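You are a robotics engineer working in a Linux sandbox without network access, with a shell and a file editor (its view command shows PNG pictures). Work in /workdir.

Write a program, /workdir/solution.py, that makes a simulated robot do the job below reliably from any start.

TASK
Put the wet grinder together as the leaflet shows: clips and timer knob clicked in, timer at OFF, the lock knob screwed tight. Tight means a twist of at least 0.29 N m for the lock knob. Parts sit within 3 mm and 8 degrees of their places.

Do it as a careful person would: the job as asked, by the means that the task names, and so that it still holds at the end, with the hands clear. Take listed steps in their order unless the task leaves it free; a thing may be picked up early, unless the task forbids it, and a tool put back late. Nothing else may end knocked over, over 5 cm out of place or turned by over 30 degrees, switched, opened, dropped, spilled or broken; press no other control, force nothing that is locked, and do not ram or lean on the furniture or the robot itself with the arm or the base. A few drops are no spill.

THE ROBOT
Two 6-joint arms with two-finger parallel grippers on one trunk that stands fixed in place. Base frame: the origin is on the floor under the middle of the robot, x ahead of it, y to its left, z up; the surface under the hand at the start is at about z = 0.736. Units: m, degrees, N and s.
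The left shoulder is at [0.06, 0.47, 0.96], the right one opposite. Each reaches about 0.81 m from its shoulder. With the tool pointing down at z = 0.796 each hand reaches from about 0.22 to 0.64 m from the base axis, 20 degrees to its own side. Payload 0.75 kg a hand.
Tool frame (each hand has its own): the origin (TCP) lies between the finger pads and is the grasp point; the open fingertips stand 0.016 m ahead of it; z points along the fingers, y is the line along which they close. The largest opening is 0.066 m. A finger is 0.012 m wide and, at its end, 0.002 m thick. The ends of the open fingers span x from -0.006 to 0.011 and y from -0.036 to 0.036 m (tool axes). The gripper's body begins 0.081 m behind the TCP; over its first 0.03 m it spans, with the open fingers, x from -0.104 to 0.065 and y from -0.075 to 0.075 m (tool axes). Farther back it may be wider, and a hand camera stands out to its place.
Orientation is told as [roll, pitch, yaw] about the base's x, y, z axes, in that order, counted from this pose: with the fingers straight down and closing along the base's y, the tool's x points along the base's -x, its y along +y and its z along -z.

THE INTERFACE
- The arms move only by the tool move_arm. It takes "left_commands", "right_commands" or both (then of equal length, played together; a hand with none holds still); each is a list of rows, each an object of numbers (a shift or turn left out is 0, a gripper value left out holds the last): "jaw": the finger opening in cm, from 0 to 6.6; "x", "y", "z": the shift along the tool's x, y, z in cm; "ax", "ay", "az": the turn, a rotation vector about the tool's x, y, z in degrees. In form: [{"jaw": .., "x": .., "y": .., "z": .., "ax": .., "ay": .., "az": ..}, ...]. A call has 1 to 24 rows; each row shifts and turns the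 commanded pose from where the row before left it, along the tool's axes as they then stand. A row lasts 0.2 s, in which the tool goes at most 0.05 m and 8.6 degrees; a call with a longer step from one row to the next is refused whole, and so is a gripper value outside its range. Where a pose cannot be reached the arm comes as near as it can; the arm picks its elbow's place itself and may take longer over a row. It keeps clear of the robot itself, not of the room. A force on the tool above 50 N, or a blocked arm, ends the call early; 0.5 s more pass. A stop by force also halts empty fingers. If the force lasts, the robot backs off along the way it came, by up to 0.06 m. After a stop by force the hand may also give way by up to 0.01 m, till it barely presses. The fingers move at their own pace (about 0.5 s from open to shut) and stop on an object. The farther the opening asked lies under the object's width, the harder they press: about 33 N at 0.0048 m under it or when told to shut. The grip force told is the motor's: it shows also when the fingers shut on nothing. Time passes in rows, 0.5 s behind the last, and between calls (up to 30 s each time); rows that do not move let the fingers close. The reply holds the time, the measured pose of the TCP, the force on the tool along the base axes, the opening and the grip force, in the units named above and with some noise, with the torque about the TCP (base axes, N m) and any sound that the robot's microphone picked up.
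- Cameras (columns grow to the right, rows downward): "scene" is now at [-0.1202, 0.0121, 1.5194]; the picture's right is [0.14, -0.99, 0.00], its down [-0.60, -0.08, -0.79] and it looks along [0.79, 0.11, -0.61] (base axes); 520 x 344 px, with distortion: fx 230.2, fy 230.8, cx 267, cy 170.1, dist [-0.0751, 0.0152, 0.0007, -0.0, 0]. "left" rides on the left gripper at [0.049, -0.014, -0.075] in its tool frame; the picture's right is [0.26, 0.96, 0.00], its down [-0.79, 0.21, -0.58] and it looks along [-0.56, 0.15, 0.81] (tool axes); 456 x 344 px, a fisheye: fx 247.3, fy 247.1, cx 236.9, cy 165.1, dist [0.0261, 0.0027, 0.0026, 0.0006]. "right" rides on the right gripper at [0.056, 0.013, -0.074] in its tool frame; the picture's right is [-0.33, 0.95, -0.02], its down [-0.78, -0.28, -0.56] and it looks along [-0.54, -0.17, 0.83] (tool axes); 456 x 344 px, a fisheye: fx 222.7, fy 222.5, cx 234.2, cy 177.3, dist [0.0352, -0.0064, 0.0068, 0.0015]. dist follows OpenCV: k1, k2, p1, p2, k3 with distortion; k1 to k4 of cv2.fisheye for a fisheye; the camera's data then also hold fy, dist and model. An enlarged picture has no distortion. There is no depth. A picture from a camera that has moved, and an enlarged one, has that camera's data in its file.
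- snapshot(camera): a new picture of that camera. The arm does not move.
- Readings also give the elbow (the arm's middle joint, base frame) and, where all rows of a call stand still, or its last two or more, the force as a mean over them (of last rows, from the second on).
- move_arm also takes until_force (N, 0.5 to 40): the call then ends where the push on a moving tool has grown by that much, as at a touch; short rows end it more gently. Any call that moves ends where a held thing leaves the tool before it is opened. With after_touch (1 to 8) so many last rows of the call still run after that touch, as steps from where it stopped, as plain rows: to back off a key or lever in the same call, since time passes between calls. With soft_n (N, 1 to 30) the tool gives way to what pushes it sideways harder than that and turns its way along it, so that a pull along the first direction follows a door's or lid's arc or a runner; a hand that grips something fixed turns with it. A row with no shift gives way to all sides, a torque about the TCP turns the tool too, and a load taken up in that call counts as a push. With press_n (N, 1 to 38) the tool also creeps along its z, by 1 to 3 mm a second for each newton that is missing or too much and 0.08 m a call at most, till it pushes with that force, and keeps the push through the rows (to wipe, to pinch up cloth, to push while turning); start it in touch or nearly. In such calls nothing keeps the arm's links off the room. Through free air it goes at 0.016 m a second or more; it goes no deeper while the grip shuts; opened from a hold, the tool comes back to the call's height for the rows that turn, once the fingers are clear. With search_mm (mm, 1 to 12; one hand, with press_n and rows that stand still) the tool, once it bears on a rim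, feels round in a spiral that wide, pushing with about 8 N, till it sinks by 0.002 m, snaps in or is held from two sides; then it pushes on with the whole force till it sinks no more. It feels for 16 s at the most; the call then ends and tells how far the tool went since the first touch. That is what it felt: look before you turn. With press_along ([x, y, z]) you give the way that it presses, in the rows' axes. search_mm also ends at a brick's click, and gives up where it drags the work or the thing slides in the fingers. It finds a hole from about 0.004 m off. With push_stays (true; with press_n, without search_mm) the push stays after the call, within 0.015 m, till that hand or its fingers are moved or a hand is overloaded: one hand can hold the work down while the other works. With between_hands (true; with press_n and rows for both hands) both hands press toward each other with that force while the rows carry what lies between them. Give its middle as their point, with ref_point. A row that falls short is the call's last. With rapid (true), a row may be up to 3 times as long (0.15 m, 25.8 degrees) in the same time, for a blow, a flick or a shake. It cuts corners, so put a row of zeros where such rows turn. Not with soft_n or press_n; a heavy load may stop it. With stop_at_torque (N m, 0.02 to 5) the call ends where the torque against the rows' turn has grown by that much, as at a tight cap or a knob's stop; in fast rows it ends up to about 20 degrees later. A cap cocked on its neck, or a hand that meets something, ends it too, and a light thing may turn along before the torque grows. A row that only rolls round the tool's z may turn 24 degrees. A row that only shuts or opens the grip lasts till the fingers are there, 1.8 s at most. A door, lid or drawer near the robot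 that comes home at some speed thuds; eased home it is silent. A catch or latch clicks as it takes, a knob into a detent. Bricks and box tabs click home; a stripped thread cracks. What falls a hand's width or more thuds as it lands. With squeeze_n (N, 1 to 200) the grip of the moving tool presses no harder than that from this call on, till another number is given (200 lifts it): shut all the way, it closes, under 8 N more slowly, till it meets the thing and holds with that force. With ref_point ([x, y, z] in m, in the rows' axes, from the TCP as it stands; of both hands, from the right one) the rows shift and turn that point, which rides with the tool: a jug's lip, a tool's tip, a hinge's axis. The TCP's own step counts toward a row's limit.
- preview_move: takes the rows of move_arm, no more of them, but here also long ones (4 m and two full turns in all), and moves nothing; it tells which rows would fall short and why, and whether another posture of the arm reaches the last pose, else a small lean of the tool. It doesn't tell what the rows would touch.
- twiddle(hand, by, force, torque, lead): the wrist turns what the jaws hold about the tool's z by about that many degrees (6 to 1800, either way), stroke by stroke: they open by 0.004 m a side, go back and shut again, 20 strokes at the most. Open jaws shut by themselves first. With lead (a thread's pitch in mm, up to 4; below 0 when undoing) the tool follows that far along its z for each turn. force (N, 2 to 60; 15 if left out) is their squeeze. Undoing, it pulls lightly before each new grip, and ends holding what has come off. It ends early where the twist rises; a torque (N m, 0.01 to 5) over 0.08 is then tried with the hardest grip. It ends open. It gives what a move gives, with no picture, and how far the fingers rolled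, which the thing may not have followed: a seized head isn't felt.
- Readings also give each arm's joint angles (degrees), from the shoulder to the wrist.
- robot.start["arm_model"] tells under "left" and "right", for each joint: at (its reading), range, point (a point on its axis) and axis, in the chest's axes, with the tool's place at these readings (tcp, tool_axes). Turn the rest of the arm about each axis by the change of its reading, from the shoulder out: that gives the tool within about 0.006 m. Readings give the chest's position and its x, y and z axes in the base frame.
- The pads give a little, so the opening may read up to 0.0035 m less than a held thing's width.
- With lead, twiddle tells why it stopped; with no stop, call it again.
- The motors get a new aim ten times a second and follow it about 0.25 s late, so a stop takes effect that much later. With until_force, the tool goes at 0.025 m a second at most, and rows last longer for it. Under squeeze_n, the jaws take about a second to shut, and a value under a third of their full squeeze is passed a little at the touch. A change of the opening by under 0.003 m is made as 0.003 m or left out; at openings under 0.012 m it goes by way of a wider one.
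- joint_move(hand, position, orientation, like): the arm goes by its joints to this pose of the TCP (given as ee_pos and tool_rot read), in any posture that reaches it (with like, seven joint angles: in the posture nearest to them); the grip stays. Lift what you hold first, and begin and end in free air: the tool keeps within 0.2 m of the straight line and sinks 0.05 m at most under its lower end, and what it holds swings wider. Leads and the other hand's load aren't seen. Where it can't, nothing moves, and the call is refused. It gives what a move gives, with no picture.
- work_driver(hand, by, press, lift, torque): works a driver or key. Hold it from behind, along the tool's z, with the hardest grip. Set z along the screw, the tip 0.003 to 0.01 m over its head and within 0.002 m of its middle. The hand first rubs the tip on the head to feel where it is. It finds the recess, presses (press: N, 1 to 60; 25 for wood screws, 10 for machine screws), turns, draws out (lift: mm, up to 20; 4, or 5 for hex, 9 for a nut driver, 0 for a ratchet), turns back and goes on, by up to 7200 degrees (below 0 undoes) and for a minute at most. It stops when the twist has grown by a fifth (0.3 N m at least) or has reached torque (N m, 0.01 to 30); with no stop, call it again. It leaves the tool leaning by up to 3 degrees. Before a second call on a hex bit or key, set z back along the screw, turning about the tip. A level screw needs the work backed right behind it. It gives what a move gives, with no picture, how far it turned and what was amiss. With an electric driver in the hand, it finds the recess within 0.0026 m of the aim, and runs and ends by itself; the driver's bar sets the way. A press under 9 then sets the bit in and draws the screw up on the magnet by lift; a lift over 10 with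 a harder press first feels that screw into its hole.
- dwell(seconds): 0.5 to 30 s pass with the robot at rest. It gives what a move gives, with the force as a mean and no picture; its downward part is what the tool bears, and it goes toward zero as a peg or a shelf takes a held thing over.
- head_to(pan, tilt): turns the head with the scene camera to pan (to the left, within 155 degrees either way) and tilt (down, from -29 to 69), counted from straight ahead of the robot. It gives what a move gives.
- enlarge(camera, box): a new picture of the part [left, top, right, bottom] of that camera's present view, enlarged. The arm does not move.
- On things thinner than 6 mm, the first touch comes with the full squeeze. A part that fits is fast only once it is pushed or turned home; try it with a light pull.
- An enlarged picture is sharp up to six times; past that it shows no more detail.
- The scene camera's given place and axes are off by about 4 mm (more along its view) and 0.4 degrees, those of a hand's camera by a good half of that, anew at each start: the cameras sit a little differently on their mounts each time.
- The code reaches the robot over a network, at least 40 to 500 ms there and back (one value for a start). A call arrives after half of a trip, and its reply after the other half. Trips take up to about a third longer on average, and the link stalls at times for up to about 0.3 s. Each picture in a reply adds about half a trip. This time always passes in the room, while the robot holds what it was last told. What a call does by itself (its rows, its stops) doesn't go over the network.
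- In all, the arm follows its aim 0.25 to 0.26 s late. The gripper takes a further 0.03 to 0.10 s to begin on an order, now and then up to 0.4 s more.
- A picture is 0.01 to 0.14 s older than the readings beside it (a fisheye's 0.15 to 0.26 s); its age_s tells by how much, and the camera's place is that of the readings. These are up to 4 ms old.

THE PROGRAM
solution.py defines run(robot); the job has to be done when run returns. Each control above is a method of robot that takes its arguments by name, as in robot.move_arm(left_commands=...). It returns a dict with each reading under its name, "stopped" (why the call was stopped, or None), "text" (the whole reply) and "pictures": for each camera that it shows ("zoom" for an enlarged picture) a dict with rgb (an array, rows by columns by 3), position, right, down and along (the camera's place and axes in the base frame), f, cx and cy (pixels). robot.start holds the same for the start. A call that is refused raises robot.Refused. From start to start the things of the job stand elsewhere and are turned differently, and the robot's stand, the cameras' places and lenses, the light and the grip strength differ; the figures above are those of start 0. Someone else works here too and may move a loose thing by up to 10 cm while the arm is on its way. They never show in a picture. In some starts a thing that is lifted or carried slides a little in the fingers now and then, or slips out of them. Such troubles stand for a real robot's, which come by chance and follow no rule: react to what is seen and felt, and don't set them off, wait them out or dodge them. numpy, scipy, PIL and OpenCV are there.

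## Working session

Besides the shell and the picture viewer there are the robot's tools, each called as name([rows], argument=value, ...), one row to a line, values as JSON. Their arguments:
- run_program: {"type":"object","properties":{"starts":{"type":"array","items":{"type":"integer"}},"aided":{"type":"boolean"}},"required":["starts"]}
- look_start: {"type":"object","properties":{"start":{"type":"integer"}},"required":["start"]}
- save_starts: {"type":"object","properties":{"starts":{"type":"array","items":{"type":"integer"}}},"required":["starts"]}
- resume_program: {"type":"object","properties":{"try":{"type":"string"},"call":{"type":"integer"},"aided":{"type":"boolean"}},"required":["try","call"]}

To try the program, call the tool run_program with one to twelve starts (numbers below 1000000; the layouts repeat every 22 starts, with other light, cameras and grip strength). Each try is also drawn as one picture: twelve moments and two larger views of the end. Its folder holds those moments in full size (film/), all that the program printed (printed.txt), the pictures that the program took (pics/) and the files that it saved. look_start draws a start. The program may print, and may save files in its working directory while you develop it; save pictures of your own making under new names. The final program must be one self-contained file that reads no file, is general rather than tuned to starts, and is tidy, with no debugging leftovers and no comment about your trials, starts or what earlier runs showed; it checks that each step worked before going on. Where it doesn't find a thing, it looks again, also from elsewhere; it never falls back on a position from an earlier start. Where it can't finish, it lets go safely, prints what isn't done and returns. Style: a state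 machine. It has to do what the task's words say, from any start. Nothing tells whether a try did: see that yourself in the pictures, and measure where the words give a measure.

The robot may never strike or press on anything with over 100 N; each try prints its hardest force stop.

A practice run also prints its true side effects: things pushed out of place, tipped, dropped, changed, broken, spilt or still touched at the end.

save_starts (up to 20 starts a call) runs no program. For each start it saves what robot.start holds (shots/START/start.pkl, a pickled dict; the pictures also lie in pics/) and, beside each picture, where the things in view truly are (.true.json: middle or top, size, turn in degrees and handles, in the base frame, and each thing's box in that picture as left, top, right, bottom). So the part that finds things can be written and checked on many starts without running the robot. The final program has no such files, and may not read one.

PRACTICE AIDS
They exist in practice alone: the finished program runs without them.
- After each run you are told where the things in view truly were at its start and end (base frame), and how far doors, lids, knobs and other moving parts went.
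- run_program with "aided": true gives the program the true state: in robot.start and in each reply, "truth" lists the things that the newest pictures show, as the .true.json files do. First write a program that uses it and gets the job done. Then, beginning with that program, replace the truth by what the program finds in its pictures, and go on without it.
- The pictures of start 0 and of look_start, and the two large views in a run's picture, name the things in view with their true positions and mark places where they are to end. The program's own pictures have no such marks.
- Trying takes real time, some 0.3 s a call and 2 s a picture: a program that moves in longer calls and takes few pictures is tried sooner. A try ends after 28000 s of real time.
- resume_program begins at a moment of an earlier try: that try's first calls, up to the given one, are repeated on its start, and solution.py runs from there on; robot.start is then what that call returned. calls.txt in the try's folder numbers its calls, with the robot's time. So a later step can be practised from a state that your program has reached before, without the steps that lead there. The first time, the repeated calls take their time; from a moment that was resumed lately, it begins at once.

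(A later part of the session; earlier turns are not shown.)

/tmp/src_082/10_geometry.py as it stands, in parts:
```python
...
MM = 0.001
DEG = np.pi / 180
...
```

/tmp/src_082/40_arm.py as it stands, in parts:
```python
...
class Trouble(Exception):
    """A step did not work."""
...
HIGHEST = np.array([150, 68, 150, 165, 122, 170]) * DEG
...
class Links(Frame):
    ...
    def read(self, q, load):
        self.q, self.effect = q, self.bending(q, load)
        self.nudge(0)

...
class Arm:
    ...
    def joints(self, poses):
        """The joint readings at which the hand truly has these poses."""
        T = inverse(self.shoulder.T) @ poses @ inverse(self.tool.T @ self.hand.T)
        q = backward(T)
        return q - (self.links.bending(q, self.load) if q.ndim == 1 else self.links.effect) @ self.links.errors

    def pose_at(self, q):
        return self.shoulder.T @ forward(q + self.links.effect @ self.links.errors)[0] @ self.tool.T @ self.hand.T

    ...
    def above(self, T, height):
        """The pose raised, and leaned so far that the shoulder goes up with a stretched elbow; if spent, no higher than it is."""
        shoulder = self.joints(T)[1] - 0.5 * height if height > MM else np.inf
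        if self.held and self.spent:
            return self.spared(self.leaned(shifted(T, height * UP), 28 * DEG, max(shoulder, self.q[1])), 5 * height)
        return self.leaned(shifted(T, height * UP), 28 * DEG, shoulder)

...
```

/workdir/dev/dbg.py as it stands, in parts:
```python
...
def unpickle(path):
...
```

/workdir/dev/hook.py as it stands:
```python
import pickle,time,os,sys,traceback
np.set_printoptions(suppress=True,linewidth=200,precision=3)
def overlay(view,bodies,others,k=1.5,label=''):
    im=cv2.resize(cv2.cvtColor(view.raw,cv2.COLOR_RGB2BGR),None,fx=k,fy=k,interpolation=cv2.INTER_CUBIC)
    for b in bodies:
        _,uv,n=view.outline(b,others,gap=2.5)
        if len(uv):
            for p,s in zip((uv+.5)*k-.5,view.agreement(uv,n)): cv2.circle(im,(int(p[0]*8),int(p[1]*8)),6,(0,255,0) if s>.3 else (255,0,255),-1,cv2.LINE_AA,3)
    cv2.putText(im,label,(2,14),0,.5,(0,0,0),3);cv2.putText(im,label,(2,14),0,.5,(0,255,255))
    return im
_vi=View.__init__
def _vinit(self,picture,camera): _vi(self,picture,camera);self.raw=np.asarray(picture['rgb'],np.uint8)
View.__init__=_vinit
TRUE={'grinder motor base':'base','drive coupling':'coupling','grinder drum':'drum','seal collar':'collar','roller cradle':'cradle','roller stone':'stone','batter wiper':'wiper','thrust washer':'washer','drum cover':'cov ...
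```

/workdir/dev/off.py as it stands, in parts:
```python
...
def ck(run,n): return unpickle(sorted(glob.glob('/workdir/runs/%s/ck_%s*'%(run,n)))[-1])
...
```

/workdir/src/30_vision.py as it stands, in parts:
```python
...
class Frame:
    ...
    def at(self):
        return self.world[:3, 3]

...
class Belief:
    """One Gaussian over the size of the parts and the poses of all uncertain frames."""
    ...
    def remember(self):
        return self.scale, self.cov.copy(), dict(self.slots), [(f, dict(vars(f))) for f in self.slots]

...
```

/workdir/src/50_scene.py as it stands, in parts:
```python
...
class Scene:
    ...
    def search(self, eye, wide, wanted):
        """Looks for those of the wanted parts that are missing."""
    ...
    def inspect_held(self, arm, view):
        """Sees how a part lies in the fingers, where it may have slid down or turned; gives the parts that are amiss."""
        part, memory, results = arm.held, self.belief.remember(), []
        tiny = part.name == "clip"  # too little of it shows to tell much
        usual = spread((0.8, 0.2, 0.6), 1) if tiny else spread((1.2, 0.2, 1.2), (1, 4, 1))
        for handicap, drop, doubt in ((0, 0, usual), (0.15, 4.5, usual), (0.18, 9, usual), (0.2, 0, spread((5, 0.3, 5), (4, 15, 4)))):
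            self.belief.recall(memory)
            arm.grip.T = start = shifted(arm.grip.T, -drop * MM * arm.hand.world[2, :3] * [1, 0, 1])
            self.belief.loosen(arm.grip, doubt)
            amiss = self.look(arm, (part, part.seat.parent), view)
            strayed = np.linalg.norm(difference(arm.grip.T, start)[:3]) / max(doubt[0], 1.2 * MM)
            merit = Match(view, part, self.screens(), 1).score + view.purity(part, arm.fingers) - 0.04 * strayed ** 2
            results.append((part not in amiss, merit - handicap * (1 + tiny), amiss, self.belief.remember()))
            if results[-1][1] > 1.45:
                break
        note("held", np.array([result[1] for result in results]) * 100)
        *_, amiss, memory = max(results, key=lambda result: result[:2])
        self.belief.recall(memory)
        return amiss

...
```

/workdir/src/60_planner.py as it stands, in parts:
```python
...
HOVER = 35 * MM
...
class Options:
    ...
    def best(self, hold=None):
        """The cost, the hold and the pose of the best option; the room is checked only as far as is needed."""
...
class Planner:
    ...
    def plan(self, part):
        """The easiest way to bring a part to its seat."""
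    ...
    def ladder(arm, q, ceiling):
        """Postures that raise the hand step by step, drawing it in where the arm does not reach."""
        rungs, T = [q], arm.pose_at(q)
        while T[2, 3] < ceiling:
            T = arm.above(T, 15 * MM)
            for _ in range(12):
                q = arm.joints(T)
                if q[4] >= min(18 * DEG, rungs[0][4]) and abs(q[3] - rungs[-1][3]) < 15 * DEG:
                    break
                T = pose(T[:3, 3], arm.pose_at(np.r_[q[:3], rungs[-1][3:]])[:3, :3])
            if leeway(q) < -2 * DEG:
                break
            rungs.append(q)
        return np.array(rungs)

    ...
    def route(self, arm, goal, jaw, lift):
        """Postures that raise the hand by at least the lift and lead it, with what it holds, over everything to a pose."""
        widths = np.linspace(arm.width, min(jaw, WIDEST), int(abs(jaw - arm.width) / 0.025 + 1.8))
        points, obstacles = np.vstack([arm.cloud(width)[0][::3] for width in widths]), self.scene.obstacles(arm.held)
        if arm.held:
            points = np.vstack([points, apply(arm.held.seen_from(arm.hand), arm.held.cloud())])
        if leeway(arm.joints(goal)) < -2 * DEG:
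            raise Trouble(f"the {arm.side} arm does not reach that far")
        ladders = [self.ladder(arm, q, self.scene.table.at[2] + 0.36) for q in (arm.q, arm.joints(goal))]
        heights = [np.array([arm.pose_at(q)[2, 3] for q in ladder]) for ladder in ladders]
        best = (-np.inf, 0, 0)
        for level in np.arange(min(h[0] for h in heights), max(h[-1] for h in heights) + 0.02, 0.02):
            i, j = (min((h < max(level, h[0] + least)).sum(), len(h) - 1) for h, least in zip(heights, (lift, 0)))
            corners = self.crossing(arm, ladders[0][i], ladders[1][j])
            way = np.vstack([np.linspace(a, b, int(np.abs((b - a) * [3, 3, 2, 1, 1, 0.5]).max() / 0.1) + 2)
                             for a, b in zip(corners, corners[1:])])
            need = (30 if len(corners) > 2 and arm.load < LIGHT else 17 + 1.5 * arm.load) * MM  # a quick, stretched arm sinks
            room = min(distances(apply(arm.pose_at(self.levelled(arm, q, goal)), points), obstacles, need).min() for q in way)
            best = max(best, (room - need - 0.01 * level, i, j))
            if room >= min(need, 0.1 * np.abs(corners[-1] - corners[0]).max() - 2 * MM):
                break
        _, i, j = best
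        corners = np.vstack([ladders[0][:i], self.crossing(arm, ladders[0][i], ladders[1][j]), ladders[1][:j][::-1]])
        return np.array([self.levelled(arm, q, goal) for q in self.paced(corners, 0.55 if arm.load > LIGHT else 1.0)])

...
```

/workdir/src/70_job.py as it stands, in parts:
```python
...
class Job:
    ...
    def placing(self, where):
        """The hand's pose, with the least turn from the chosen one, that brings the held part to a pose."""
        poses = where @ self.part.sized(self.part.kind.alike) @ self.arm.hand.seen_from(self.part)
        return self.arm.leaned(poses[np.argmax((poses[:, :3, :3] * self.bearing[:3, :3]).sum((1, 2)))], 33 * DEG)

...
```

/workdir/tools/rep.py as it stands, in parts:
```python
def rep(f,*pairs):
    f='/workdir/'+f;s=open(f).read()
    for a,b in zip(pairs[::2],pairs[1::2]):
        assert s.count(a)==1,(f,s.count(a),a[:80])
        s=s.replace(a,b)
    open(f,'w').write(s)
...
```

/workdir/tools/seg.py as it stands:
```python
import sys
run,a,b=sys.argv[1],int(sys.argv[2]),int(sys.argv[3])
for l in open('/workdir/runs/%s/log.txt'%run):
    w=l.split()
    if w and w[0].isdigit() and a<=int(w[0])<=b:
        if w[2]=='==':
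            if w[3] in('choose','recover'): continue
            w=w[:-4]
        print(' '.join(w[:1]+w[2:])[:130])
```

View /tmp/m.jpg

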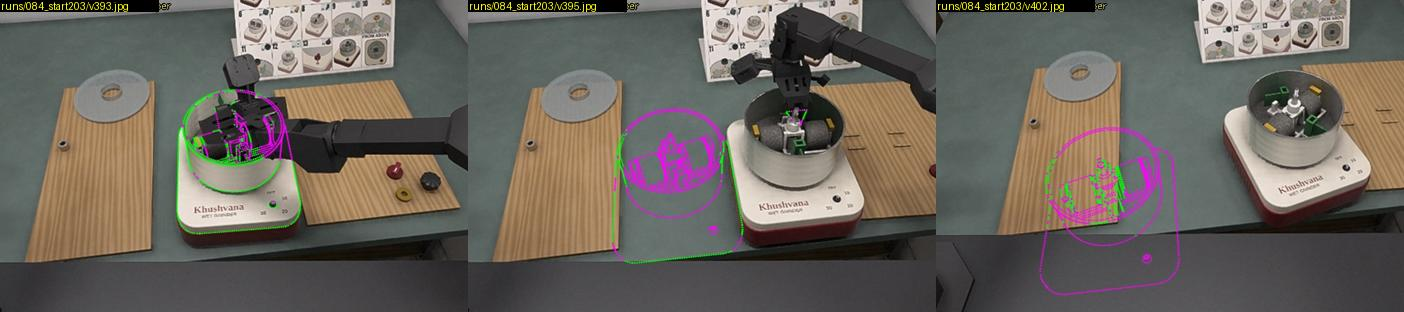

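```bash
cd /workdir && cat > /tmp/a.py <<'E'
exec(open('/workdir/dev/off.py').read())
Belief.observe=_ob
J=ck('084_start203','393_set_aside')
arm=J.arm;P=J.planner;sc=J.scene
where=J.plan.stopover
b=P.placing(arm,where,HOVER);goal=arm.above(b,.02)
for q in (arm.q,arm.joints(goal)):
    L=P.ladder(arm,q,sc.table.at[2]+.36)
    for r in L: print((r/DEG).round(0),arm.pose_at(r)[:3,3].round(3))
    print()
E
python /tmp/a.py; cat src/30_vision.py | sed -n 150,403p
```

```text
[ 64.  33.  86. -78.  34.  96.] [0.43  0.027 0.931]
[ 64.  32.  85. -75.  34.  93.] [0.43  0.027 0.946]
[ 64.  31.  84. -72.  35.  89.] [0.43  0.027 0.961]
[ 64.  29.  83. -69.  35.  85.] [0.43  0.027 0.976]
[ 64.  28.  82. -66.  36.  82.] [0.43  0.027 0.991]
[ 64.  27.  80. -64.  37.  78.] [0.43  0.027 1.006]
[ 64.  27.  79. -61.  38.  75.] [0.43  0.027 1.021]
[ 64.  26.  77. -59.  40.  72.] [0.43  0.027 1.036]
[ 64.  25.  75. -56.  41.  68.] [0.43  0.027 1.051]
[ 64.  25.  73. -54.  42.  65.] [0.43  0.027 1.066]
[ 64.  24.  71. -52.  44.  62.] [0.43  0.027 1.081]
[ 64.  24.  68. -50.  46.  59.] [0.43  0.027 1.096]
[ 64.  24.  66. -48.  47.  56.] [0.43  0.027 1.111]

[  28.   63.   52.   42.  108. -141.] [ 0.401 -0.158  0.812]
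[  28.   61.   53.   42.  109. -140.] [ 0.401 -0.158  0.828]
[  28.   60.   53.   42.  110. -139.] [ 0.401 -0.158  0.843]
[  28.   58.   53.   43.  111. -138.] [ 0.401 -0.158  0.858]
[  28.   57.   53.   43.  112. -137.] [ 0.401 -0.158  0.873]
[  28.   55.   53.   44.  114. -135.] [ 0.401 -0.158  0.888]
[  28.   54.   52.   44.  115. -134.] [ 0.401 -0.158  0.903]
[  28.   53.   52.   45.  116. -133.] [ 0.401 -0.158  0.918]
[  28.   52.   51.   46.  118. -131.] [ 0.401 -0.158  0.933]
[  28.   51.   50.   47.  119. -129.] [ 0.401 -0.158  0.948]
[  28.   50.   48.   48.  121. -127.] [ 0.401 -0.158  0.963]
[  28.   50.   46.   49.  122. -125.] [ 0.401 -0.158  0.978]
[  28.   49.   45.   50.  124. -123.] [ 0.401 -0.158  0.993]

        """Picture positions of points that are given in the camera's axes."""
        if self.lens == "fisheye":
            r = np.hypot(seen[..., :1], seen[..., 1:2]) + 1e-12
            a = np.minimum(np.arctan2(r, seen[..., 2:]), 1.5)
            flat = seen[..., :2] * (a / r * np.polyval(np.r_[self.dist[::-1], 1], a * a))
        else:
            flat = seen[..., :2] / np.maximum(seen[..., 2:], 1e-3)
            if self.lens:
                k1, k2, p1, p2, k3 = self.dist
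                x, y = flat[..., 0], flat[..., 1]
                rr = x * x + y * y
                gain = 1 + rr * (k1 + rr * (k2 + rr * k3))
                flat = np.stack([x * gain + 2 * p1 * x * y + p2 * (rr + 2 * x * x),
                                 y * gain + 2 * p2 * x * y + p1 * (rr + 2 * y * y)], -1)
        return flat * self.focus + self.centre

    def project(self, points):
        return self.pixels(apply(inverse(self.camera.world), points))

    def shows(self, uv, margin=3):
        inside = ((uv > margin) & (uv < self.size - 1 - margin)).all(-1)
        if self.lens == "fisheye":
            inside &= (((uv - self.centre) / self.focus) ** 2).sum(-1) < 1.04
        return inside

    def pixel_size(self, point):
        return np.linalg.norm(point - self.camera.at) / self.focus[0]

    def field(self, blur):
        """Edge directions as doubled angles, with a length near 1 on clear edges."""
        if blur not in self.fields:
            gx, gy = (cv2.Scharr(self.tone, -1, *d) / 32 for d in ((1, 0), (0, 1)))
            xx, yy, xy = (gx * gx).sum(2), (gy * gy).sum(2), (gx * gy).sum(2)
            field = np.dstack([xx - yy, 2 * xy]) / (xx + yy + 0.04 ** 2)[..., None]
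            self.fields[blur] = cv2.GaussianBlur(field, (0, 0), blur) if blur else field
        return self.fields[blur]

    def unhidden(self, points, bodies):
        keep, eye = self.shows(self.project(points)), self.camera.at
        for body in bodies:
            if keep.any():
                keep[keep] = ~body.hides(points[keep], eye)
        return keep

    def outline(self, body, others=(), gap=3.0):
        """The body's visible edge points (own axes), their picture positions and their normals there."""
        every = max(1, round(gap * self.pixel_size(body.middle) / Shape.SPACING))
        points, along, lifted = body.shape.outline(body.local(self.camera.at), every)
        keep = self.unhidden(body.point(lifted), [other for other in others if other is not body])
        points, along = points[keep], along[keep]
        uv = self.project(body.point(points))
        run = unit(self.project(body.point(points + 0.1 * MM * along)) - uv)
        return points, uv, run[:, ::-1] * [1, -1]

    def colours(self, part, others):
        """The picture's colours at the points of a part that show."""
        points, eye = part.cloud() / part.scale, part.local(self.camera.at)
        points = part.point(points[~part.shape.hides(points + MM * unit(eye - points), eye)])
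        return sample(self.rgb, self.project(points[self.unhidden(points, [other for other in others if other is not part])]))

    def purity(self, part, others):
        """How cleanly a part's silhouette parts the hues within it from those around it."""
        square = np.mgrid[-1.3:1.3:60j, -1.3:1.3:60j, 0:1].reshape(3, -1).T @ self.camera.world[:3, :3].T
        behind = 2 * (part.middle + part.shape.reach * square) - self.camera.at
        behind = behind[self.unhidden(behind, others)]
        inside = part.hides(behind, self.camera.at)
        cells = np.round(np.log(sample(self.rgb, self.project(behind)) + 5) @ [[5, 0, 0], [-5, -4, 1], [0, 4, 0]]) @ [1, 50, 2500]
        _, cells, counts = np.unique(cells, return_inverse=True, return_counts=True)
        share = (np.bincount(cells, inside) / counts)[cells]
        return share[inside].sum() / (np.maximum(share, inside).sum() + 1)

    def agreement(self, uv, normals, blur=0):
        return (sample(self.field(blur), uv) * doubled(normals)).sum(-1)

    def best_shift(self, uv, normals, span, blur):
        """The shift in pixels at which an outline fits best, and its score there."""
        corner = np.floor(uv.min(0)).astype(int)
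        cell = np.round(uv - corner).astype(int)
        w, h = cell.max(0) + 1
        stamp = np.zeros((h, w, 2), np.float32)
        np.add.at(stamp, (cell[:, 1], cell[:, 0]), doubled(normals) / (len(uv) + 10))
        move = np.float32([[1, 0, span - corner[0]], [0, 1, span - corner[1]]])
        area = cv2.warpAffine(self.field(blur), move, (w + 2 * span, h + 2 * span), flags=cv2.INTER_NEAREST)
        _, score, _, spot = cv2.minMaxLoc(cv2.matchTemplate(area, stamp, cv2.TM_CCORR))
        return np.array(spot) - span, score

    def crossings(self, uv, normals, span):
        """Offsets and weights of the three clearest edges along each normal."""
        steps = np.arange(-span - 1.5, span + 1.6, 0.5)
        line = uv[:, None] + steps[:, None] * normals[:, None]
        side = (normals[:, ::-1] * [1, -1])[:, None]
        tone = sum(sample(self.tone, line + k * side) for k in (-1.3, 0, 1.3)) / 3
        slope = np.linalg.norm(tone[:, 2:] - tone[:, :-2], axis=2)
        a, b, c = slope[:, :-2], slope[:, 1:-1], slope[:, 2:]
        offset = steps[2:-2] + 0.25 * (a - c) / np.minimum(a - 2 * b + c, -1e-9)
        aligned = self.agreement(line[:, 2:-2], normals[:, None])
        weight = np.where((b >= a) & (b > c) & (aligned > 0.1), aligned * b / (b + 0.05), 0)
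        best = np.argsort(-weight, axis=1)[:, :3]
        return np.take_along_axis(offset, best, 1), np.take_along_axis(weight, best, 1)


class Match:
    """The edges that a picture shows within a span (pixels) of a body's outline."""

    def __init__(self, view, body, others, span):
        self.view, self.body, self.span = view, body, span
        self.points, self.uv, self.normals = view.outline(body, others)
        self.count = len(self.points)
        self.offsets, self.weights = view.crossings(self.uv, self.normals, np.ceil(span))
        self.score = view.agreement(self.uv, self.normals).sum() / (self.count + 1)

    def gaps(self):
        """How far each point now lies from its likeliest edge, and the weight of that measurement."""
        moved = self.view.project(self.body.point(self.points)) - self.uv
        gaps = self.offsets - (moved * self.normals).sum(1)[:, None]
        trust = self.weights / (1 + (gaps / (0.6 * self.span)) ** 2) ** 2
        pick = np.arange(self.count), trust.argmax(1)
        noise = np.hypot(0.5, 0.25 * MM / self.view.pixel_size(self.body.middle))
        return gaps[pick], trust[pick] / noise ** 2 / (1 + trust[pick].sum() / 30)

    def evidence(self, flow):
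        """What the gaps tell of the body's motion, given that blur and shadows make an outline a little too large or small."""
        gaps, weights = self.gaps()
        stiffness, force = (flow.T * weights) @ flow, (gaps * weights) @ flow
        swelling = stiffness[6] / (stiffness[6, 6] + (self.body.shape.reach / (0.25 * MM)) ** 2)
        return stiffness - np.outer(swelling, stiffness[6]), force - swelling * force[6]


class Belief:
    """One Gaussian over the size of the parts and the poses of all uncertain frames."""

    def __init__(self):
        self.scale = 1.0
        self.cov = np.array([[0.025 ** 2]])
        self.slots = {}

    def remember(self):
        return self.scale, self.cov.copy(), dict(self.slots), [(f, dict(vars(f))) for f in self.slots]

    def recall(self, memory):
        self.scale, self.cov, self.slots = memory[0], memory[1].copy(), dict(memory[2])
        for frame, values in memory[3]:
            vars(frame).update(values)

    def loosen(self, frame, deviations, keep=1.0):
        """Adds uncertainty to a frame, keeping the given share of what it had."""
        if frame not in self.slots:
            self.slots[frame] = slice(len(self.cov), len(self.cov) + frame.size)
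            self.cov = np.pad(self.cov, (0, frame.size))
        slot = self.slots[frame]
        self.cov[slot] *= keep
        self.cov[:, slot] *= keep
        self.cov[slot, slot] += np.diag(deviations ** 2)

    def put(self, frame, parent, T, deviations):
        """Gives a frame a new pose in a parent, unrelated to what was believed of it."""
        frame.parent, frame.T = parent, T
        self.loosen(frame, deviations, keep=0)
        self.nudge(np.zeros(len(self.cov)))

    def nudge(self, change):
        self.scale *= np.exp(change[0])
        for frame, slot in self.slots.items():
            frame.nudge(change[slot])
            if isinstance(frame, Part):
                frame.scale = self.scale

    def motion(self, frame, other):
        """How the unknowns shift, turn and grow a frame against another, in the world's axes."""
        motion = np.zeros((7, len(self.cov)))
        motion[6, 0] = isinstance(frame, Part)
        for sign, end in ((1, frame), (-1, other)):
            for link in end.chain():
                if link in self.slots:
                    axes = link.parent.world[:3, :3] if link.parent else np.eye(3)
                    shift, turn = axes @ link.basis().reshape(2, 3, -1)
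                    shift = shift + np.cross(turn.T, frame.at - link.at).T
                    motion[:6, self.slots[link]] += sign * np.vstack([shift, turn])
        return motion

    @staticmethod
    def flow(view, body, points, normals):
        """How far edge points move along their normals as the body shifts, turns and grows."""
        world = body.point(points)
        uv = view.project(world + 1e-5 * np.eye(4, 3)[:, None])
        pull = ((uv[:3] - uv[3]) * normals).sum(2).T / 1e-5
        return np.c_[pull, np.cross(world - body.at, pull), (pull * (world - body.at)).sum(1)]

    def sweep(self, view, bodies, others):
        """Tries the three most uncertain ways in which the outlines can move; gives the best change."""
        outlines = [(body, *view.outline(body, others)) for body in bodies]
        flow = np.vstack([self.flow(view, body, p, n) @ self.motion(body, view.camera) for body, p, _, n in outlines])
        if len(flow) < 8:
            return np.zeros(len(self.cov))
        some = slice(None, None, len(flow) // 220 + 1)
        flow = flow[some] / np.sqrt(len(flow[some]))
        variances, modes = np.linalg.eigh(flow @ self.cov @ flow.T)
        sigmas = np.sqrt(np.abs(variances[-3:])) + 1e-6
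        ways = self.cov @ flow.T @ modes[:, -3:] / sigmas ** 2
        step = max(1.5, np.prod(5 * sigmas + 2) ** (1 / 3) / 22)
        grid = np.stack(np.meshgrid(*[step * np.arange(-n, n + 1) for n in (2.7 * sigmas / step).round()]), -1).reshape(-1, 3)
        points, drift = [], []
        for body, p, _, _ in outlines:
            twist, arm = (self.motion(body, view.camera) @ ways).T, (body.point(p) - body.at)[:, None]
            points.append(body.point(p))
            drift.append(twist[:, :3] + np.cross(twist[:, 3:6], arm) + twist[:, 6:] * arm)
        uv = view.project(np.vstack(points)[some] + np.einsum("gk,nkd->gnd", grid, np.vstack(drift)[some]))
        normals = np.vstack([o[3] for o in outlines])[some]
        score = (view.agreement(uv, normals, round(step)) * view.shows(uv)).mean(1)
        return ways @ grid[np.argmax(score * np.exp(-0.015 * ((grid / sigmas) ** 2).sum(1)))]

    def fit(self, pairs, others, spans, start=None):
        """Updates the belief until, for each pair of view and body, the outline lies on the picture's edges."""
        state = np.zeros(len(self.cov)) if start is None else start
        self.nudge(state)
        for span in spans:
            matches = [Match(view, body, others, span) for view, body in pairs]
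            used = [(m, self.motion(m.body, m.view.camera), self.flow(m.view, m.body, m.points, m.normals))
                    for m in matches if m.count > 3]
            for _ in range(3):
                information, pull = np.zeros_like(self.cov), np.zeros_like(state)
                for match, motion, flow in used:
                    stiffness, force = match.evidence(flow)
                    information += motion.T @ stiffness @ motion
                    pull += force @ motion
                damping = np.eye(len(state)) + self.cov @ information
                change = np.linalg.solve(damping, self.cov @ (pull + information @ state)) - state
                self.nudge(change)
                state = state + change
        cov = np.linalg.solve(damping, self.cov)
        self.cov = (cov + cov.T) / 2
        return matches

    def observe(self, view, bodies, others, groups):
        """Fits the bodies that show in a picture, leaving out those that are not where they were believed to be.

        The coarse search goes by the given groups of bodies, which move independently. Gives the matches by body.
        """
        shown = [body for body in bodies if len(view.outline(body, others)[0]) >= 10]
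        if not shown:
            return {}
        memory = self.remember()
        groups = [[body for body in group if body in shown] for group in groups]
        start = sum(self.sweep(view, group, others) for group in list(filter(None, groups)) or [shown])
        matches = {m.body: m for m in self.fit([(view, body) for body in shown], others, (6, 4, 2.5, 2), start)}
        sound = [body for body in shown if matches[body].score > SEEN]
        if len(sound) < len(shown):
            self.recall(memory)
            if sound:
                matches.update({m.body: m for m in self.fit([(view, b) for b in sound], others, (6, 4, 2.5, 2), start)})
        return matches


SEEN = 0.27  # the share of an outline that must lie on edges
```

```bash
cd /workdir && cat > /tmp/h.py <<'E'
import glob,re,ast
n=0
for f in sorted(glob.glob('runs/0[78]*/log.txt')):
    L=open(f).read().splitlines();state=''
    for i,l in enumerate(L):
        if ' == ' in l: state=' '.join(l.split()[3:5])
        m=re.search(r' held (\[.*\])',l)
        if not m: continue
        me=ast.literal_eval(m[1]);n+=1
        if len(me)<2: continue
        looks=[x for x in L[i-len(me):i]]
        nm=state.split()[1][:4]
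        sc=[re.findall(nm+r':(-?[\d.]+)/(\d+)',x) for x in looks]
        sc=[s[-1] if s else ('1','0') for s in sc]
        ok=[float(s[0])>=.27 for s in sc]
        a=max(range(len(me)),key=lambda k:(ok[k],me[k]));b=max(range(len(me)),key=lambda k:me[k])
        if a!=b or not ok[a]: print(f[5:-8],l.split()[0],state,me,['/'.join(s) for s in sc],a,b)
print(n)
E
python /tmp/h.py | cut -c1-200; python tools/seg.py 084_start203 266 290 | cut -c1-200
```

```text
084_start203 281 release wiper [47.8, -47.7, -3.3, 19.6] ['0.19/40', '-0.00/27', '1/0', '0.33/38'] 3 0
573
268 look 12 base:0.67/175 crad:0.71/467 wipe:0.73/207
268 seated wiper True [-0.3, -0.6, -0.0, -0.0, -0.1, 2.0]
268 == tick_off wiper
268 plan wiper right 1.0 30.2 False 0.0
268 == pick wiper
270 look 1 wipe:0.83/214
271 at grip [-0.33, 0.126, 0.05]
272 width 18.2 19.3
273 == carry wiper
275 == align wiper
276 look 9 base:0.36/72 crad:0.66/290 wipe:0.66/181
276 held [159.5]
276 align [8.1, 1.4, -34.3, -0.8, -0.4, 0.0] [-0.587, -0.153, -0.022, -0.031, 0.87, 0.4]
278 look 9 base:0.41/102 crad:0.66/256 wipe:0.61/138
278 look 9 base:0.41/102 crad:0.65/257 wipe:0.64/136
278 look 9 base:0.41/102 crad:0.68/243 wipe:0.35/124
278 look 9 base:0.41/102 crad:0.66/256 wipe:0.58/140
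278 held [119.9, 69.0, 53.7, 87.5]
278 align [-0.466, -0.136, -0.312, 0.081, -0.806, 0.319] [-0.6, -0.2, 0.2, 0.4, 1.5, 0.6]
278 == insert wiper
279 insert 0 [0.5, -1.1, -2.3] [16.1, 27.7, 1.3]
280 insert 0 [0.717, -0.677, -0.565] [0.0, 1.4, 7.8]
280 == release wiper
281 look 10 base:0.49/67 crad:0.58/651 wipe:0.19/40
281 look 10 base:0.49/67 crad:0.58/651 wipe:-0.00/27
281 look 9 base:0.49/67 crad:0.58/651
281 look 10 base:0.49/67 crad:0.58/651 wipe:0.33/38
281 held [47.8, -47.7, -3.3, 19.6]
282 TROUBLE the cradle has turned away from the wiper
283 look 8 base:0.78/182 crad:0.57/239
283 == align wiper
284 look 9 base:0.57/100 crad:0.61/224 wipe:0.78/85
284 look 9 base:0.57/100 crad:0.62/224 wipe:0.69/36
284 look 9 base:0.57/100 crad:0.64/213 wipe:0.60/31
284 look 9 base:0.57/100 crad:0.61/224 wipe:0.74/92
284 held [60.1, -17.6, 31.6, 97.3]
284 align [-11.6, -0.6, -3.2, 1.8, -20.3, 1.0] [-3.1, -0.5, 4.8, 0.8, 22.5, 1.6]
286 look 10 base:0.45/88 crad:0.47/545 wipe:0.53/22
286 look 10 base:0.46/88 crad:0.47/545 wipe:0.72/38
286 look 10 base:0.46/88 crad:0.47/545 wipe:0.56/36
286 look 10 base:0.46/88 crad:0.47/545 wipe:0.62/44
286 held [79.2, 40.8, 60.9, 61.9]
286 align [0.8, 0.2, -1.0, -0.1, -2.1, 0.1] [-3.7, -0.5, 4.2, 0.5, 24.2, 1.6]
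287 == insert wiper
288 insert 0 [-2.0, 3.1, 10.2] [-3.4, 2.0, 14.1]
289 == align wiper
290 look 10 base:0.43/88 crad:0.49/497 wipe:0.42/21
290 look 10 base:0.43/88 crad:0.49/497 wipe:0.71/53
290 look 10 base:0.43/88 crad:0.49/497 wipe:0.70/51
290 look 10 base:0.43/88 crad:0.49/497 wipe:0.61/42
290 held [73.0, 71.8, 47.5, 66.6]
290 align [-0.9, 2.5, 0.6, -0.1, -0.2, 2.8] [-3.7, -0.5, 4.1, 0.6, 24.4, 1.4]
```

```bash
cd /workdir && cp -r src /tmp/src_084 && cat > /tmp/e.py <<'E'
from rep import rep
rep('src/50_scene.py',
'''            results.append((part not in amiss, merit - handicap * (1 + tiny), amiss, self.belief.remember()))
            if results[-1][1] > 1.45:
                break
        note("held", np.array([result[1] for result in results]) * 100)
        *_, amiss, memory = max(results, key=lambda result: result[:2])
''','''            results.append((merit - handicap * (1 + tiny), amiss, self.belief.remember()))
            if results[-1][0] > 1.45:
                break
        note("held", np.array([result[0] for result in results]) * 100)
        _, amiss, memory = max(results, key=first)
''')
rep('src/60_planner.py',
'''        """Postures that raise the hand step by step, drawing it in where the arm does not reach."""''',
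'''        """Postures that raise the hand step by step, leaning it where the arm's length or the wrist's range demands."""''',
'''                if q[4] >= min(18 * DEG, rungs[0][4]) and abs(q[3] - rungs[-1][3]) < 15 * DEG:''',
'''                if min(18 * DEG, rungs[0][4]) <= q[4] <= HIGHEST[4] + DEG and abs(q[3] - rungs[-1][3]) < 15 * DEG:''',
'''        best = (-np.inf, 0, 0)
''','''        best = (-np.inf, 0, 0, 0)
''',
'''            best = max(best, (room - need - 0.01 * level, i, j))
            if room >= min(need, 0.1 * np.abs(corners[-1] - corners[0]).max() - 2 * MM):
                break
        _, i, j = best
''','''            best = max(best, (room - need - 0.01 * level, room, i, j))
            if room >= min(need, 0.1 * np.abs(corners[-1] - corners[0]).max() - 2 * MM):
                break
        else:
            note("tight way", float(best[1] / MM))
            if best[1] < 0:
                raise Trouble(f"there is no free way for the {arm.side} hand")
        *_, i, j = best
''')
E
PYTHONPATH=tools python /tmp/e.py; python /tmp/a.py | tail -12
cat > /tmp/b.py <<'E'
exec(open('/workdir/dev/off.py').read())
Belief.observe=_ob
class Halt(Exception): pass
class Fake:
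    def __getattr__(s,k): raise Halt
cur=''
def note(*w):
    if w[0]=='tight way': print(cur,*w,flush=True)
n=0
for f in sorted(glob.glob('/workdir/runs/%s*/ck_*'%sys.argv[1])):
    st=re.search(r'ck_\d+_(.*)_[^_]*$',f)[1]
    if st not in('pick','carry','set_aside','turn_cradle','click','screw','steady_cradle','pull_base','examine') or 'END' in f: continue
    J=unpickle(f);cur=f[14:];J.robot.r=Fake()
    if st=='pick': J.arm=J.plan.arm
    try: getattr(J,st)()
    except Halt: n+=1
    except Trouble as t: print(cur,t)
print(n)
E
(timeout 550 python /tmp/b.py 084 > /tmp/b1.txt 2>&1 &  timeout 550 python /tmp/b.py 083 > /tmp/b2.txt 2>&1; wait); cat /tmp/b1.txt /tmp/b2.txt
```

```text
[  28.   50.   48.   48.  121. -127.] [ 0.401 -0.158  0.963]
[  28.   50.   46.   49.  122. -125.] [ 0.401 -0.158  0.978]
[  28.   48.   46.   49.  122. -126.] [ 0.401 -0.158  0.993]
[  28.   46.   46.   48.  122. -126.] [ 0.401 -0.159  1.008]
[  28.   44.   46.   48.  122. -126.] [ 0.401 -0.159  1.023]
[  27.   43.   44.   49.  123. -125.] [ 0.4   -0.159  1.038]
[  27.   41.   43.   49.  123. -125.] [ 0.4   -0.16   1.053]
[  27.   40.   42.   49.  122. -125.] [ 0.399 -0.16   1.068]
[  27.   38.   41.   49.  122. -125.] [ 0.398 -0.161  1.083]
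[  27.   37.   39.   50.  123. -125.] [ 0.397 -0.162  1.097]
[  27.   36.   38.   50.  123. -125.] [ 0.396 -0.163  1.112]

310
325
```

```bash
cd /workdir && cat /tmp/x.py && python tools/build.py dev/hook.py dev/dbg.py /tmp/x.py; df -h /workdir | tail -1
```

```text
STOP=lambda s,p:False
2917 lines, longest 320
/dev/vda        252G   20G   62G  24% /
```

run_program(starts=[207,209,210,212,213,214,215])

```text
start 207: the program ran to its end; ended at 1007 s after 489 calls; force stops 0; side effects: none; picture: runs/085_start207/film.png
truly, at the start (base frame, m): grinder motor base middle [0.464, -0.025, 0.851], turned -105.0 degrees; drive coupling middle [0.319, -0.24, 0.756], turned 156.0 degrees; grinder drum middle [0.374, 0.299, 0.795], turned -61.0 degrees; seal collar middle [0.306, -0.312, 0.755], turned 138.0 degrees; roller cradle middle [0.594, -0.287, 0.783], turned 132.0 degrees; roller stone middle [0.469, -0.258, 0.778], turned 94.0 degrees; batter wiper middle [0.614, -0.399, 0.772], turned 120.0 degrees; roller stone middle [0.475, -0.333, 0.779], turned 80.0 degrees; batter wiper middle [0.425, -0.375, 0.772], turned 2.0 degrees; thrust washer middle [0.301, -0.396, 0.755], turned -64.0 degrees; drum cover middle [0.64, 0.259, 0.763], turned -22.0 degrees; axle clip middle [0.368, -0.277, 0.762], turned 25.0 degrees; axle clip middle [0.404, -0.306, 0.762], turned 40.0 degrees; lock knob middle [0.331, -0.439, 0.765], turned 145.0 degrees; timer knob middle [0.365, -0.399, 0.763], turned -122.0 degrees; parts board middle [0.474, -0.347, 0.747], turned -86.0 degrees
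truly, at the end (base frame, m): grinder motor base middle [0.393, -0.01, 0.851], turned -105.0 degrees; grinder drum middle [0.414, -0.015, 0.881], turned -37.0 degrees; roller cradle middle [0.414, -0.015, 0.89], turned 75.0 degrees; roller stone middle [0.402, -0.061, 0.878], turned 75.0 degrees; batter wiper middle [0.353, 0.001, 0.887], turned 75.0 degrees; roller stone middle [0.426, 0.03, 0.878], turned -105.0 degrees; batter wiper middle [0.476, -0.032, 0.887], turned -104.0 degrees; pressure sleeve middle [0.414, -0.015, 0.932], turned -74.0 degrees; thrust washer middle [0.414, -0.015, 0.946], turned 45.0 degrees; drum cover middle [0.413, -0.014, 0.933], turned -51.0 degrees; axle clip middle [0.434, 0.057, 0.897], turned -104.0 degrees; axle clip middle [0.394, -0.088, 0.897], turned 75.0 degrees; lock knob middle [0.414, -0.015, 0.965], turned 130.0 degrees; timer knob middle [0.278, -0.047, 0.839], turned -103.0 degrees; parts board middle [0.475, -0.347, 0.747], turned -86.0 degrees
the lock knob is not where it was
The grinder is put together.
left: []

start 209: the program ran to its end; ended at 1385 s after 829 calls; force stops 0; side effects: wg stone0 on the floor; wg clip1 on the floor; wg stone0 is still touched; picture: runs/085_start209/film.png
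truly, at the start (base frame, m): grinder motor base middle [0.596, -0.011, 0.853], turned -83.0 degrees; drive coupling middle [0.359, -0.193, 0.76], turned 165.0 degrees; grinder drum middle [0.48, 0.319, 0.799], turned -44.0 degrees; seal collar middle [0.349, -0.269, 0.759], turned 68.0 degrees; roller cradle middle [0.651, -0.256, 0.786], turned -149.0 degrees; roller stone middle [0.519, -0.213, 0.782], turned 90.0 degrees; batter wiper middle [0.603, -0.367, 0.776], turned -175.0 degrees; roller stone middle [0.519, -0.306, 0.782], turned 90.0 degrees; batter wiper middle [0.516, -0.383, 0.776], turned -80.0 degrees; thrust washer middle [0.374, -0.339, 0.759], turned -29.0 degrees; drum cover middle [0.725, 0.28, 0.767], turned -136.0 degrees; axle clip middle [0.45, -0.187, 0.759], turned 94.0 degrees; axle clip middle [0.416, -0.228, 0.759], turned 102.0 degrees; lock knob middle [0.354, -0.398, 0.768], turned -10.0 degrees; timer knob middle [0.431, -0.374, 0.766], turned 67.0 degrees; parts board middle [0.518, -0.302, 0.752], turned -90.0 degrees
truly, at the end (base frame, m): grinder motor base middle [0.443, -0.011, 0.853], turned -82.0 degrees; grinder drum middle [0.464, -0.008, 0.882], turned -117.0 degrees; roller cradle middle [0.465, -0.008, 0.89], turned -125.0 degrees; roller stone middle [0.171, -0.042, 0.073], turned 73.0 degrees; batter wiper middle [0.603, -0.367, 0.776], turned -175.0 degrees; roller stone middle [0.439, -0.045, 0.878], turned 54.0 degrees; batter wiper middle [0.516, -0.383, 0.776], turned -80.0 degrees; pressure sleeve middle [0.614, 0.384, 0.765], turned 67.0 degrees; thrust washer middle [0.374, -0.339, 0.759], turned -29.0 degrees; drum cover middle [0.725, 0.28, 0.767], turned -136.0 degrees; axle clip middle [0.45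, -0.187, 0.759], turned 94.0 degrees; axle clip middle [0.405, 0.191, 0.01], turned -38.0 degrees; lock knob middle [0.354, -0.397, 0.768], turned -10.0 degrees; timer knob middle [0.431, -0.374, 0.766], turned 67.0 degrees; parts board middle [0.518, -0.302, 0.752], turned -90.0 degrees
the right arm was stopped: stopped in row 5 (right hand): the held thing left the tool; the commanded pose is now the measured one
the stone has slipped out of the fingers
the stone is not to be seen
the stone is not to be seen
the stone is not to be seen
the stone is not to be seen
the stone is not to be seen
the stone is not to be seen
the stone is not to be seen
the stone is not to be seen
the stone is not to be seen
Not put on: stone, clip, clip, wiper, wiper, sleeve, washer, lock knob, cover, timer knob
left: ['stone']

start 210: the program ran to its end; ended at 1076 s after 511 calls; force stops 0; side effects: none; picture: runs/085_start210/film.png
truly, at the start (base frame, m): grinder motor base middle [0.495, 0.005, 0.855], turned -84.0 degrees; drive coupling middle [0.404, -0.21, 0.761], turned 39.0 degrees; grinder drum middle [0.457, 0.293, 0.801], turned 75.0 degrees; seal collar middle [0.341, -0.32, 0.76], turned 55.0 degrees; roller cradle middle [0.62, -0.214, 0.787], turned 85.0 degrees; roller stone middle [0.506, -0.198, 0.783], turned 96.0 degrees; batter wiper middle [0.605, -0.364, 0.777], turned 126.0 degrees; roller stone middle [0.517, -0.304, 0.783], turned 96.0 degrees; batter wiper middle [0.534, -0.389, 0.777], turned -166.0 degrees; thrust washer middle [0.345, -0.363, 0.76], turned 150.0 degrees; drum cover middle [0.733, 0.316, 0.767], turned 42.0 degrees; axle clip middle [0.451, -0.266, 0.76], turned 9.0 degrees; axle clip middle [0.403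, -0.275, 0.76], turned 146.0 degrees; lock knob middle [0.39, -0.394, 0.77], turned 152.0 degrees; timer knob middle [0.459, -0.402, 0.768], turned 122.0 degrees; parts board middle [0.517, -0.298, 0.752], turned -84.0 degrees
truly, at the end (base frame, m): grinder motor base middle [0.406, -0.004, 0.855], turned -87.0 degrees; grinder drum middle [0.427, -0.003, 0.884], turned 40.0 degrees; seal collar middle [0.428, -0.003, 0.893], turned 39.0 degrees; roller cradle middle [0.428, -0.003, 0.892], turned 93.0 degrees; roller stone middle [0.425, 0.043, 0.881], turned 94.0 degrees; batter wiper middle [0.49, 0.001, 0.889], turned -86.0 degrees; roller stone middle [0.43, -0.049, 0.881], turned 94.0 degrees; batter wiper middle [0.365, -0.007, 0.889], turned 94.0 degrees; pressure sleeve middle [0.427, -0.003, 0.934], turned -85.0 degrees; thrust washer middle [0.427, -0.003, 0.948], turned 1.0 degrees; drum cover middle [0.427, -0.004, 0.934], turned 8.0 degrees; axle clip middle [0.432, -0.077, 0.899], turned 93.0 degrees; axle clip middle [0.423, 0.071, 0.899], turned -87.0 degrees; lock knob middle [0.427, -0.003, 0.966], turned 68.0 degrees; timer knob middle [0.309, -0.073, 0.842], turned -87.0 degrees; parts board middle [0.517, -0.299, 0.752], turned -84.0 degrees
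The grinder is put together.
left: []

start 212: the program ran to its end; ended at 1135 s after 543 calls; force stops 0; side effects: none; picture: runs/085_start212/film.png
truly, at the start (base frame, m): grinder motor base middle [0.557, 0.007, 0.849], turned 96.0 degrees; drive coupling middle [0.432, -0.193, 0.755], turned -83.0 degrees; grinder drum middle [0.466, 0.245, 0.794], turned 131.0 degrees; seal collar middle [0.421, -0.262, 0.754], turned -108.0 degrees; roller cradle middle [0.69, -0.247, 0.781], turned 79.0 degrees; roller stone middle [0.572, -0.22, 0.777], turned -88.0 degrees; batter wiper middle [0.702, -0.395, 0.77], turned -10.0 degrees; roller stone middle [0.578, -0.31, 0.778], turned 80.0 degrees; batter wiper middle [0.587, -0.414, 0.77], turned -4.0 degrees; pressure sleeve middle [0.574, 0.383, 0.759], turned 86.0 degrees; thrust washer middle [0.412, -0.362, 0.753], turned 128.0 degrees; drum cover middle [0.696, 0.29, 0.762], turned 122.0 degrees; axle clip middle [0.512, -0.215, 0.754], turned -53.0 degrees; axle clip middle [0.481, -0.305, 0.761], turned 69.0 degrees; lock knob middle [0.375, -0.416, 0.753], turned -67.0 degrees; timer knob middle [0.495, -0.388, 0.761], turned 117.0 degrees
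truly, at the end (base frame, m): grinder motor base middle [0.451, 0.007, 0.849], turned 99.0 degrees; grinder drum middle [0.429, 0.003, 0.879], turned 111.0 degrees; seal collar middle [0.43, 0.003, 0.888], turned -43.0 degrees; roller cradle middle [0.43, 0.003, 0.887], turned 95.0 degrees; roller stone middle [0.427, 0.047, 0.875], turned 95.0 degrees; batter wiper middle [0.493, 0.009, 0.884], turned -85.0 degrees; roller stone middle [0.434, -0.043, 0.875], turned 96.0 degrees; batter wiper middle [0.367, -0.002, 0.884], turned 94.0 degrees; pressure sleeve middle [0.43, 0.004, 0.929], turned 53.0 degrees; thrust washer middle [0.43, 0.004, 0.943], turned -146.0 degrees; drum cover middle [0.429, 0.003, 0.93], turned 82.0 degrees; axle clip middle [0.436, -0.071, 0.894], turned 96.0 degrees; axle clip middle [0.424, 0.078, 0.894], turned -82.0 degrees; lock knob middle [0.429, 0.004, 0.962], turned -23.0 degrees; timer knob middle [0.54, 0.087, 0.836], turned 97.0 degrees
The grinder is put together.
left: []

start 213: the program ran to its end; ended at 1497 s after 748 calls; force stops 0; side effects: none; picture: runs/085_start213/film.png
truly, at the start (base frame, m): grinder motor base middle [0.5, 0.139, 0.852], turned -82.0 degrees; drive coupling middle [0.358, -0.034, 0.758], turned 107.0 degrees; grinder drum middle [0.396, 0.438, 0.797], turned -178.0 degrees; seal collar middle [0.495, -0.262, 0.757], turned 113.0 degrees; roller cradle middle [0.637, -0.122, 0.785], turned 154.0 degrees; roller stone middle [0.508, -0.068, 0.78], turned 91.0 degrees; batter wiper middle [0.646, -0.273, 0.774], turned 117.0 degrees; roller stone middle [0.511, -0.175, 0.78], turned 92.0 degrees; batter wiper middle [0.574, -0.242, 0.774], turned -85.0 degrees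; thrust washer middle [0.414, -0.16, 0.757], turned -145.0 degrees; drum cover middle [0.743, 0.401, 0.765], turned 38.0 degrees; axle clip middle [0.411, -0.052, 0.757], turned -47.0 degrees; axle clip middle [0.419, -0.101, 0.757], turned -141.0 degrees; lock knob middle [0.381, -0.271, 0.766], turned -123.0 degrees; timer knob middle [0.426, -0.237, 0.765], turned -98.0 degrees; parts board middle [0.51, -0.17, 0.749], turned -89.0 degrees
truly, at the end (base frame, m): grinder motor base middle [0.382, 0.129, 0.852], turned -83.0 degrees; grinder drum middle [0.403, 0.132, 0.882], turned 145.0 degrees; seal collar middle [0.403, 0.132, 0.891], turned 33.0 degrees; roller cradle middle [0.403, 0.132, 0.89], turned 96.0 degrees; roller stone middle [0.397, 0.178, 0.878], turned -84.0 degrees; batter wiper middle [0.34, 0.125, 0.887], turned 96.0 degrees; roller stone middle [0.408, 0.086, 0.879], turned 96.0 degrees; batter wiper middle [0.465, 0.139, 0.887], turned -84.0 degrees; pressure sleeve middle [0.403, 0.132, 0.932], turned 138.0 degrees; thrust washer middle [0.403, 0.132, 0.946], turned -27.0 degrees; drum cover middle [0.404, 0.132, 0.933], turned 15.0 degrees; axle clip middle [0.395, 0.205, 0.897], turned -83.0 degrees; axle clip middle [0.411, 0.058, 0.897], turned 100.0 degrees; lock knob middle [0.403, 0.132, 0.965], turned 1.0 degrees; timer knob middle [0.291, 0.052, 0.84], turned -82.0 degrees; parts board middle [0.504, 0.414, 0.747], turned -87.0 degrees
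the right arm was stopped: stopped in row 16 (right hand): the held thing left the tool; the commanded pose is now the measured one
the cradle has slipped out of the fingers
the fingers did not get hold of the cradle
the lock knob has turned in the fingers
the right arm does not reach that far
the right arm does not reach that far
the right arm does not reach that far
The grinder is put together.
left: []

start 214: the program ran to its end; ended at 1235 s after 564 calls; force stops 0; side effects: none; picture: runs/085_start214/film.png
truly, at the start (base frame, m): grinder motor base middle [0.517, 0.03, 0.849], turned -86.0 degrees; drive coupling middle [0.397, -0.179, 0.753], turned -62.0 degrees; grinder drum middle [0.397, 0.354, 0.793], turned -160.0 degrees; seal collar middle [0.409, -0.234, 0.752], turned 6.0 degrees; roller cradle middle [0.705, -0.191, 0.78], turned 99.0 degrees; roller stone middle [0.565, -0.171, 0.776], turned 96.0 degrees; batter wiper middle [0.694, -0.313, 0.769], turned 57.0 degrees; roller stone middle [0.572, -0.255, 0.776], turned 108.0 degrees; batter wiper middle [0.579, -0.383, 0.769], turned -116.0 degrees; thrust washer middle [0.453, -0.215, 0.751], turned -102.0 degrees; drum cover middle [0.715, 0.321, 0.76], turned -64.0 degrees; axle clip middle [0.462, -0.163, 0.759], turned 101.0 degrees; axle clip middle [0.508, -0.267, 0.752], turned -59.0 degrees; lock knob middle [0.415, -0.395, 0.761], turned -67.0 degrees; timer knob middle [0.486, -0.309, 0.759], turned 82.0 degrees; parts board middle [0.576, -0.269, 0.744], turned -84.0 degrees
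truly, at the end (base frame, m): grinder motor base middle [0.415, 0.015, 0.849], turned -90.0 degrees; grinder drum middle [0.438, 0.015, 0.879], turned 130.0 degrees; seal collar middle [0.437, 0.015, 0.888], turned 64.0 degrees; roller cradle middle [0.437, 0.016, 0.888], turned -90.0 degrees; roller stone middle [0.437, -0.032, 0.875], turned -90.0 degrees; batter wiper middle [0.372, 0.015, 0.884], turned 91.0 degrees; roller stone middle [0.436, 0.06, 0.875], turned -89.0 degrees; batter wiper middle [0.501, 0.016, 0.884], turned -90.0 degrees; pressure sleeve middle [0.437, 0.015, 0.93], turned 115.0 degrees; thrust washer middle [0.437, 0.015, 0.945], turned -121.0 degrees; drum cover middle [0.437, 0.016, 0.931], turned -105.0 degrees; axle clip middle [0.436, 0.092, 0.895], turned 84.0 degrees; axle clip middle [0.437, -0.06, 0.895], turned 91.0 degrees; lock knob middle [0.437, 0.015, 0.964], turned 74.0 degrees; timer knob middle [0.312, -0.051, 0.836], turned -89.0 degrees
The grinder is put together.
left: []

start 215: the program ran to its end; ended at 1147 s after 563 calls; force stops 0; side effects: none; picture: runs/085_start215/film.png
truly, at the start (base frame, m): grinder motor base middle [0.476, 0.031, 0.846], turned -82.0 degrees; drive coupling middle [0.385, -0.209, 0.755], turned -7.0 degrees; grinder drum middle [0.383, 0.328, 0.794], turned -155.0 degrees; seal collar middle [0.387, -0.145, 0.754], turned 165.0 degrees; roller cradle middle [0.656, -0.254, 0.781], turned 152.0 degrees; roller stone middle [0.473, -0.154, 0.776], turned 58.0 degrees; batter wiper middle [0.663, -0.358, 0.77], turned 81.0 degrees; roller stone middle [0.543, -0.298, 0.777], turned -92.0 degrees; batter wiper middle [0.508, -0.351, 0.77], turned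 48.0 degrees; pressure sleeve middle [0.558, 0.398, 0.76], turned 101.0 degrees; thrust washer middle [0.361, -0.324, 0.754], turned 85.0 degrees; drum cover middle [0.675, 0.312, 0.762], turned 62.0 degrees; axle clip middle [0.479, -0.212, 0.754], turned -53.0 degrees; axle clip middle [0.469, -0.281, 0.754], turned -151.0 degrees; lock knob middle [0.325, -0.36, 0.753], turned -45.0 degrees; timer knob middle [0.452, -0.318, 0.761], turned 86.0 degrees
truly, at the end (base frame, m): grinder motor base middle [0.391, 0.017, 0.846], turned -83.0 degrees; grinder drum middle [0.412, 0.02, 0.875], turned 177.0 degrees; roller cradle middle [0.412, 0.02, 0.883], turned -86.0 degrees; roller stone middle [0.409, 0.064, 0.872], turned 95.0 degrees; batter wiper middle [0.351, 0.015, 0.88], turned 95.0 degrees; roller stone middle [0.415, -0.023, 0.872], turned -86.0 degrees; batter wiper middle [0.473, 0.024, 0.88], turned -86.0 degrees; pressure sleeve middle [0.412, 0.02, 0.924], turned 66.0 degrees; thrust washer middle [0.412, 0.02, 0.938], turned 58.0 degrees; drum cover middle [0.413, 0.019, 0.925], turned 34.0 degrees; axle clip middle [0.407, 0.092, 0.89], turned -84.0 degrees; axle clip middle [0.418, -0.052, 0.89], turned 92.0 degrees; lock knob middle [0.412, 0.019, 0.956], turned -63.0 degrees; timer knob middle [0.302, -0.057, 0.834], turned -82.0 degrees
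the sleeve is not where it was
The grinder is put together.
left: []
```

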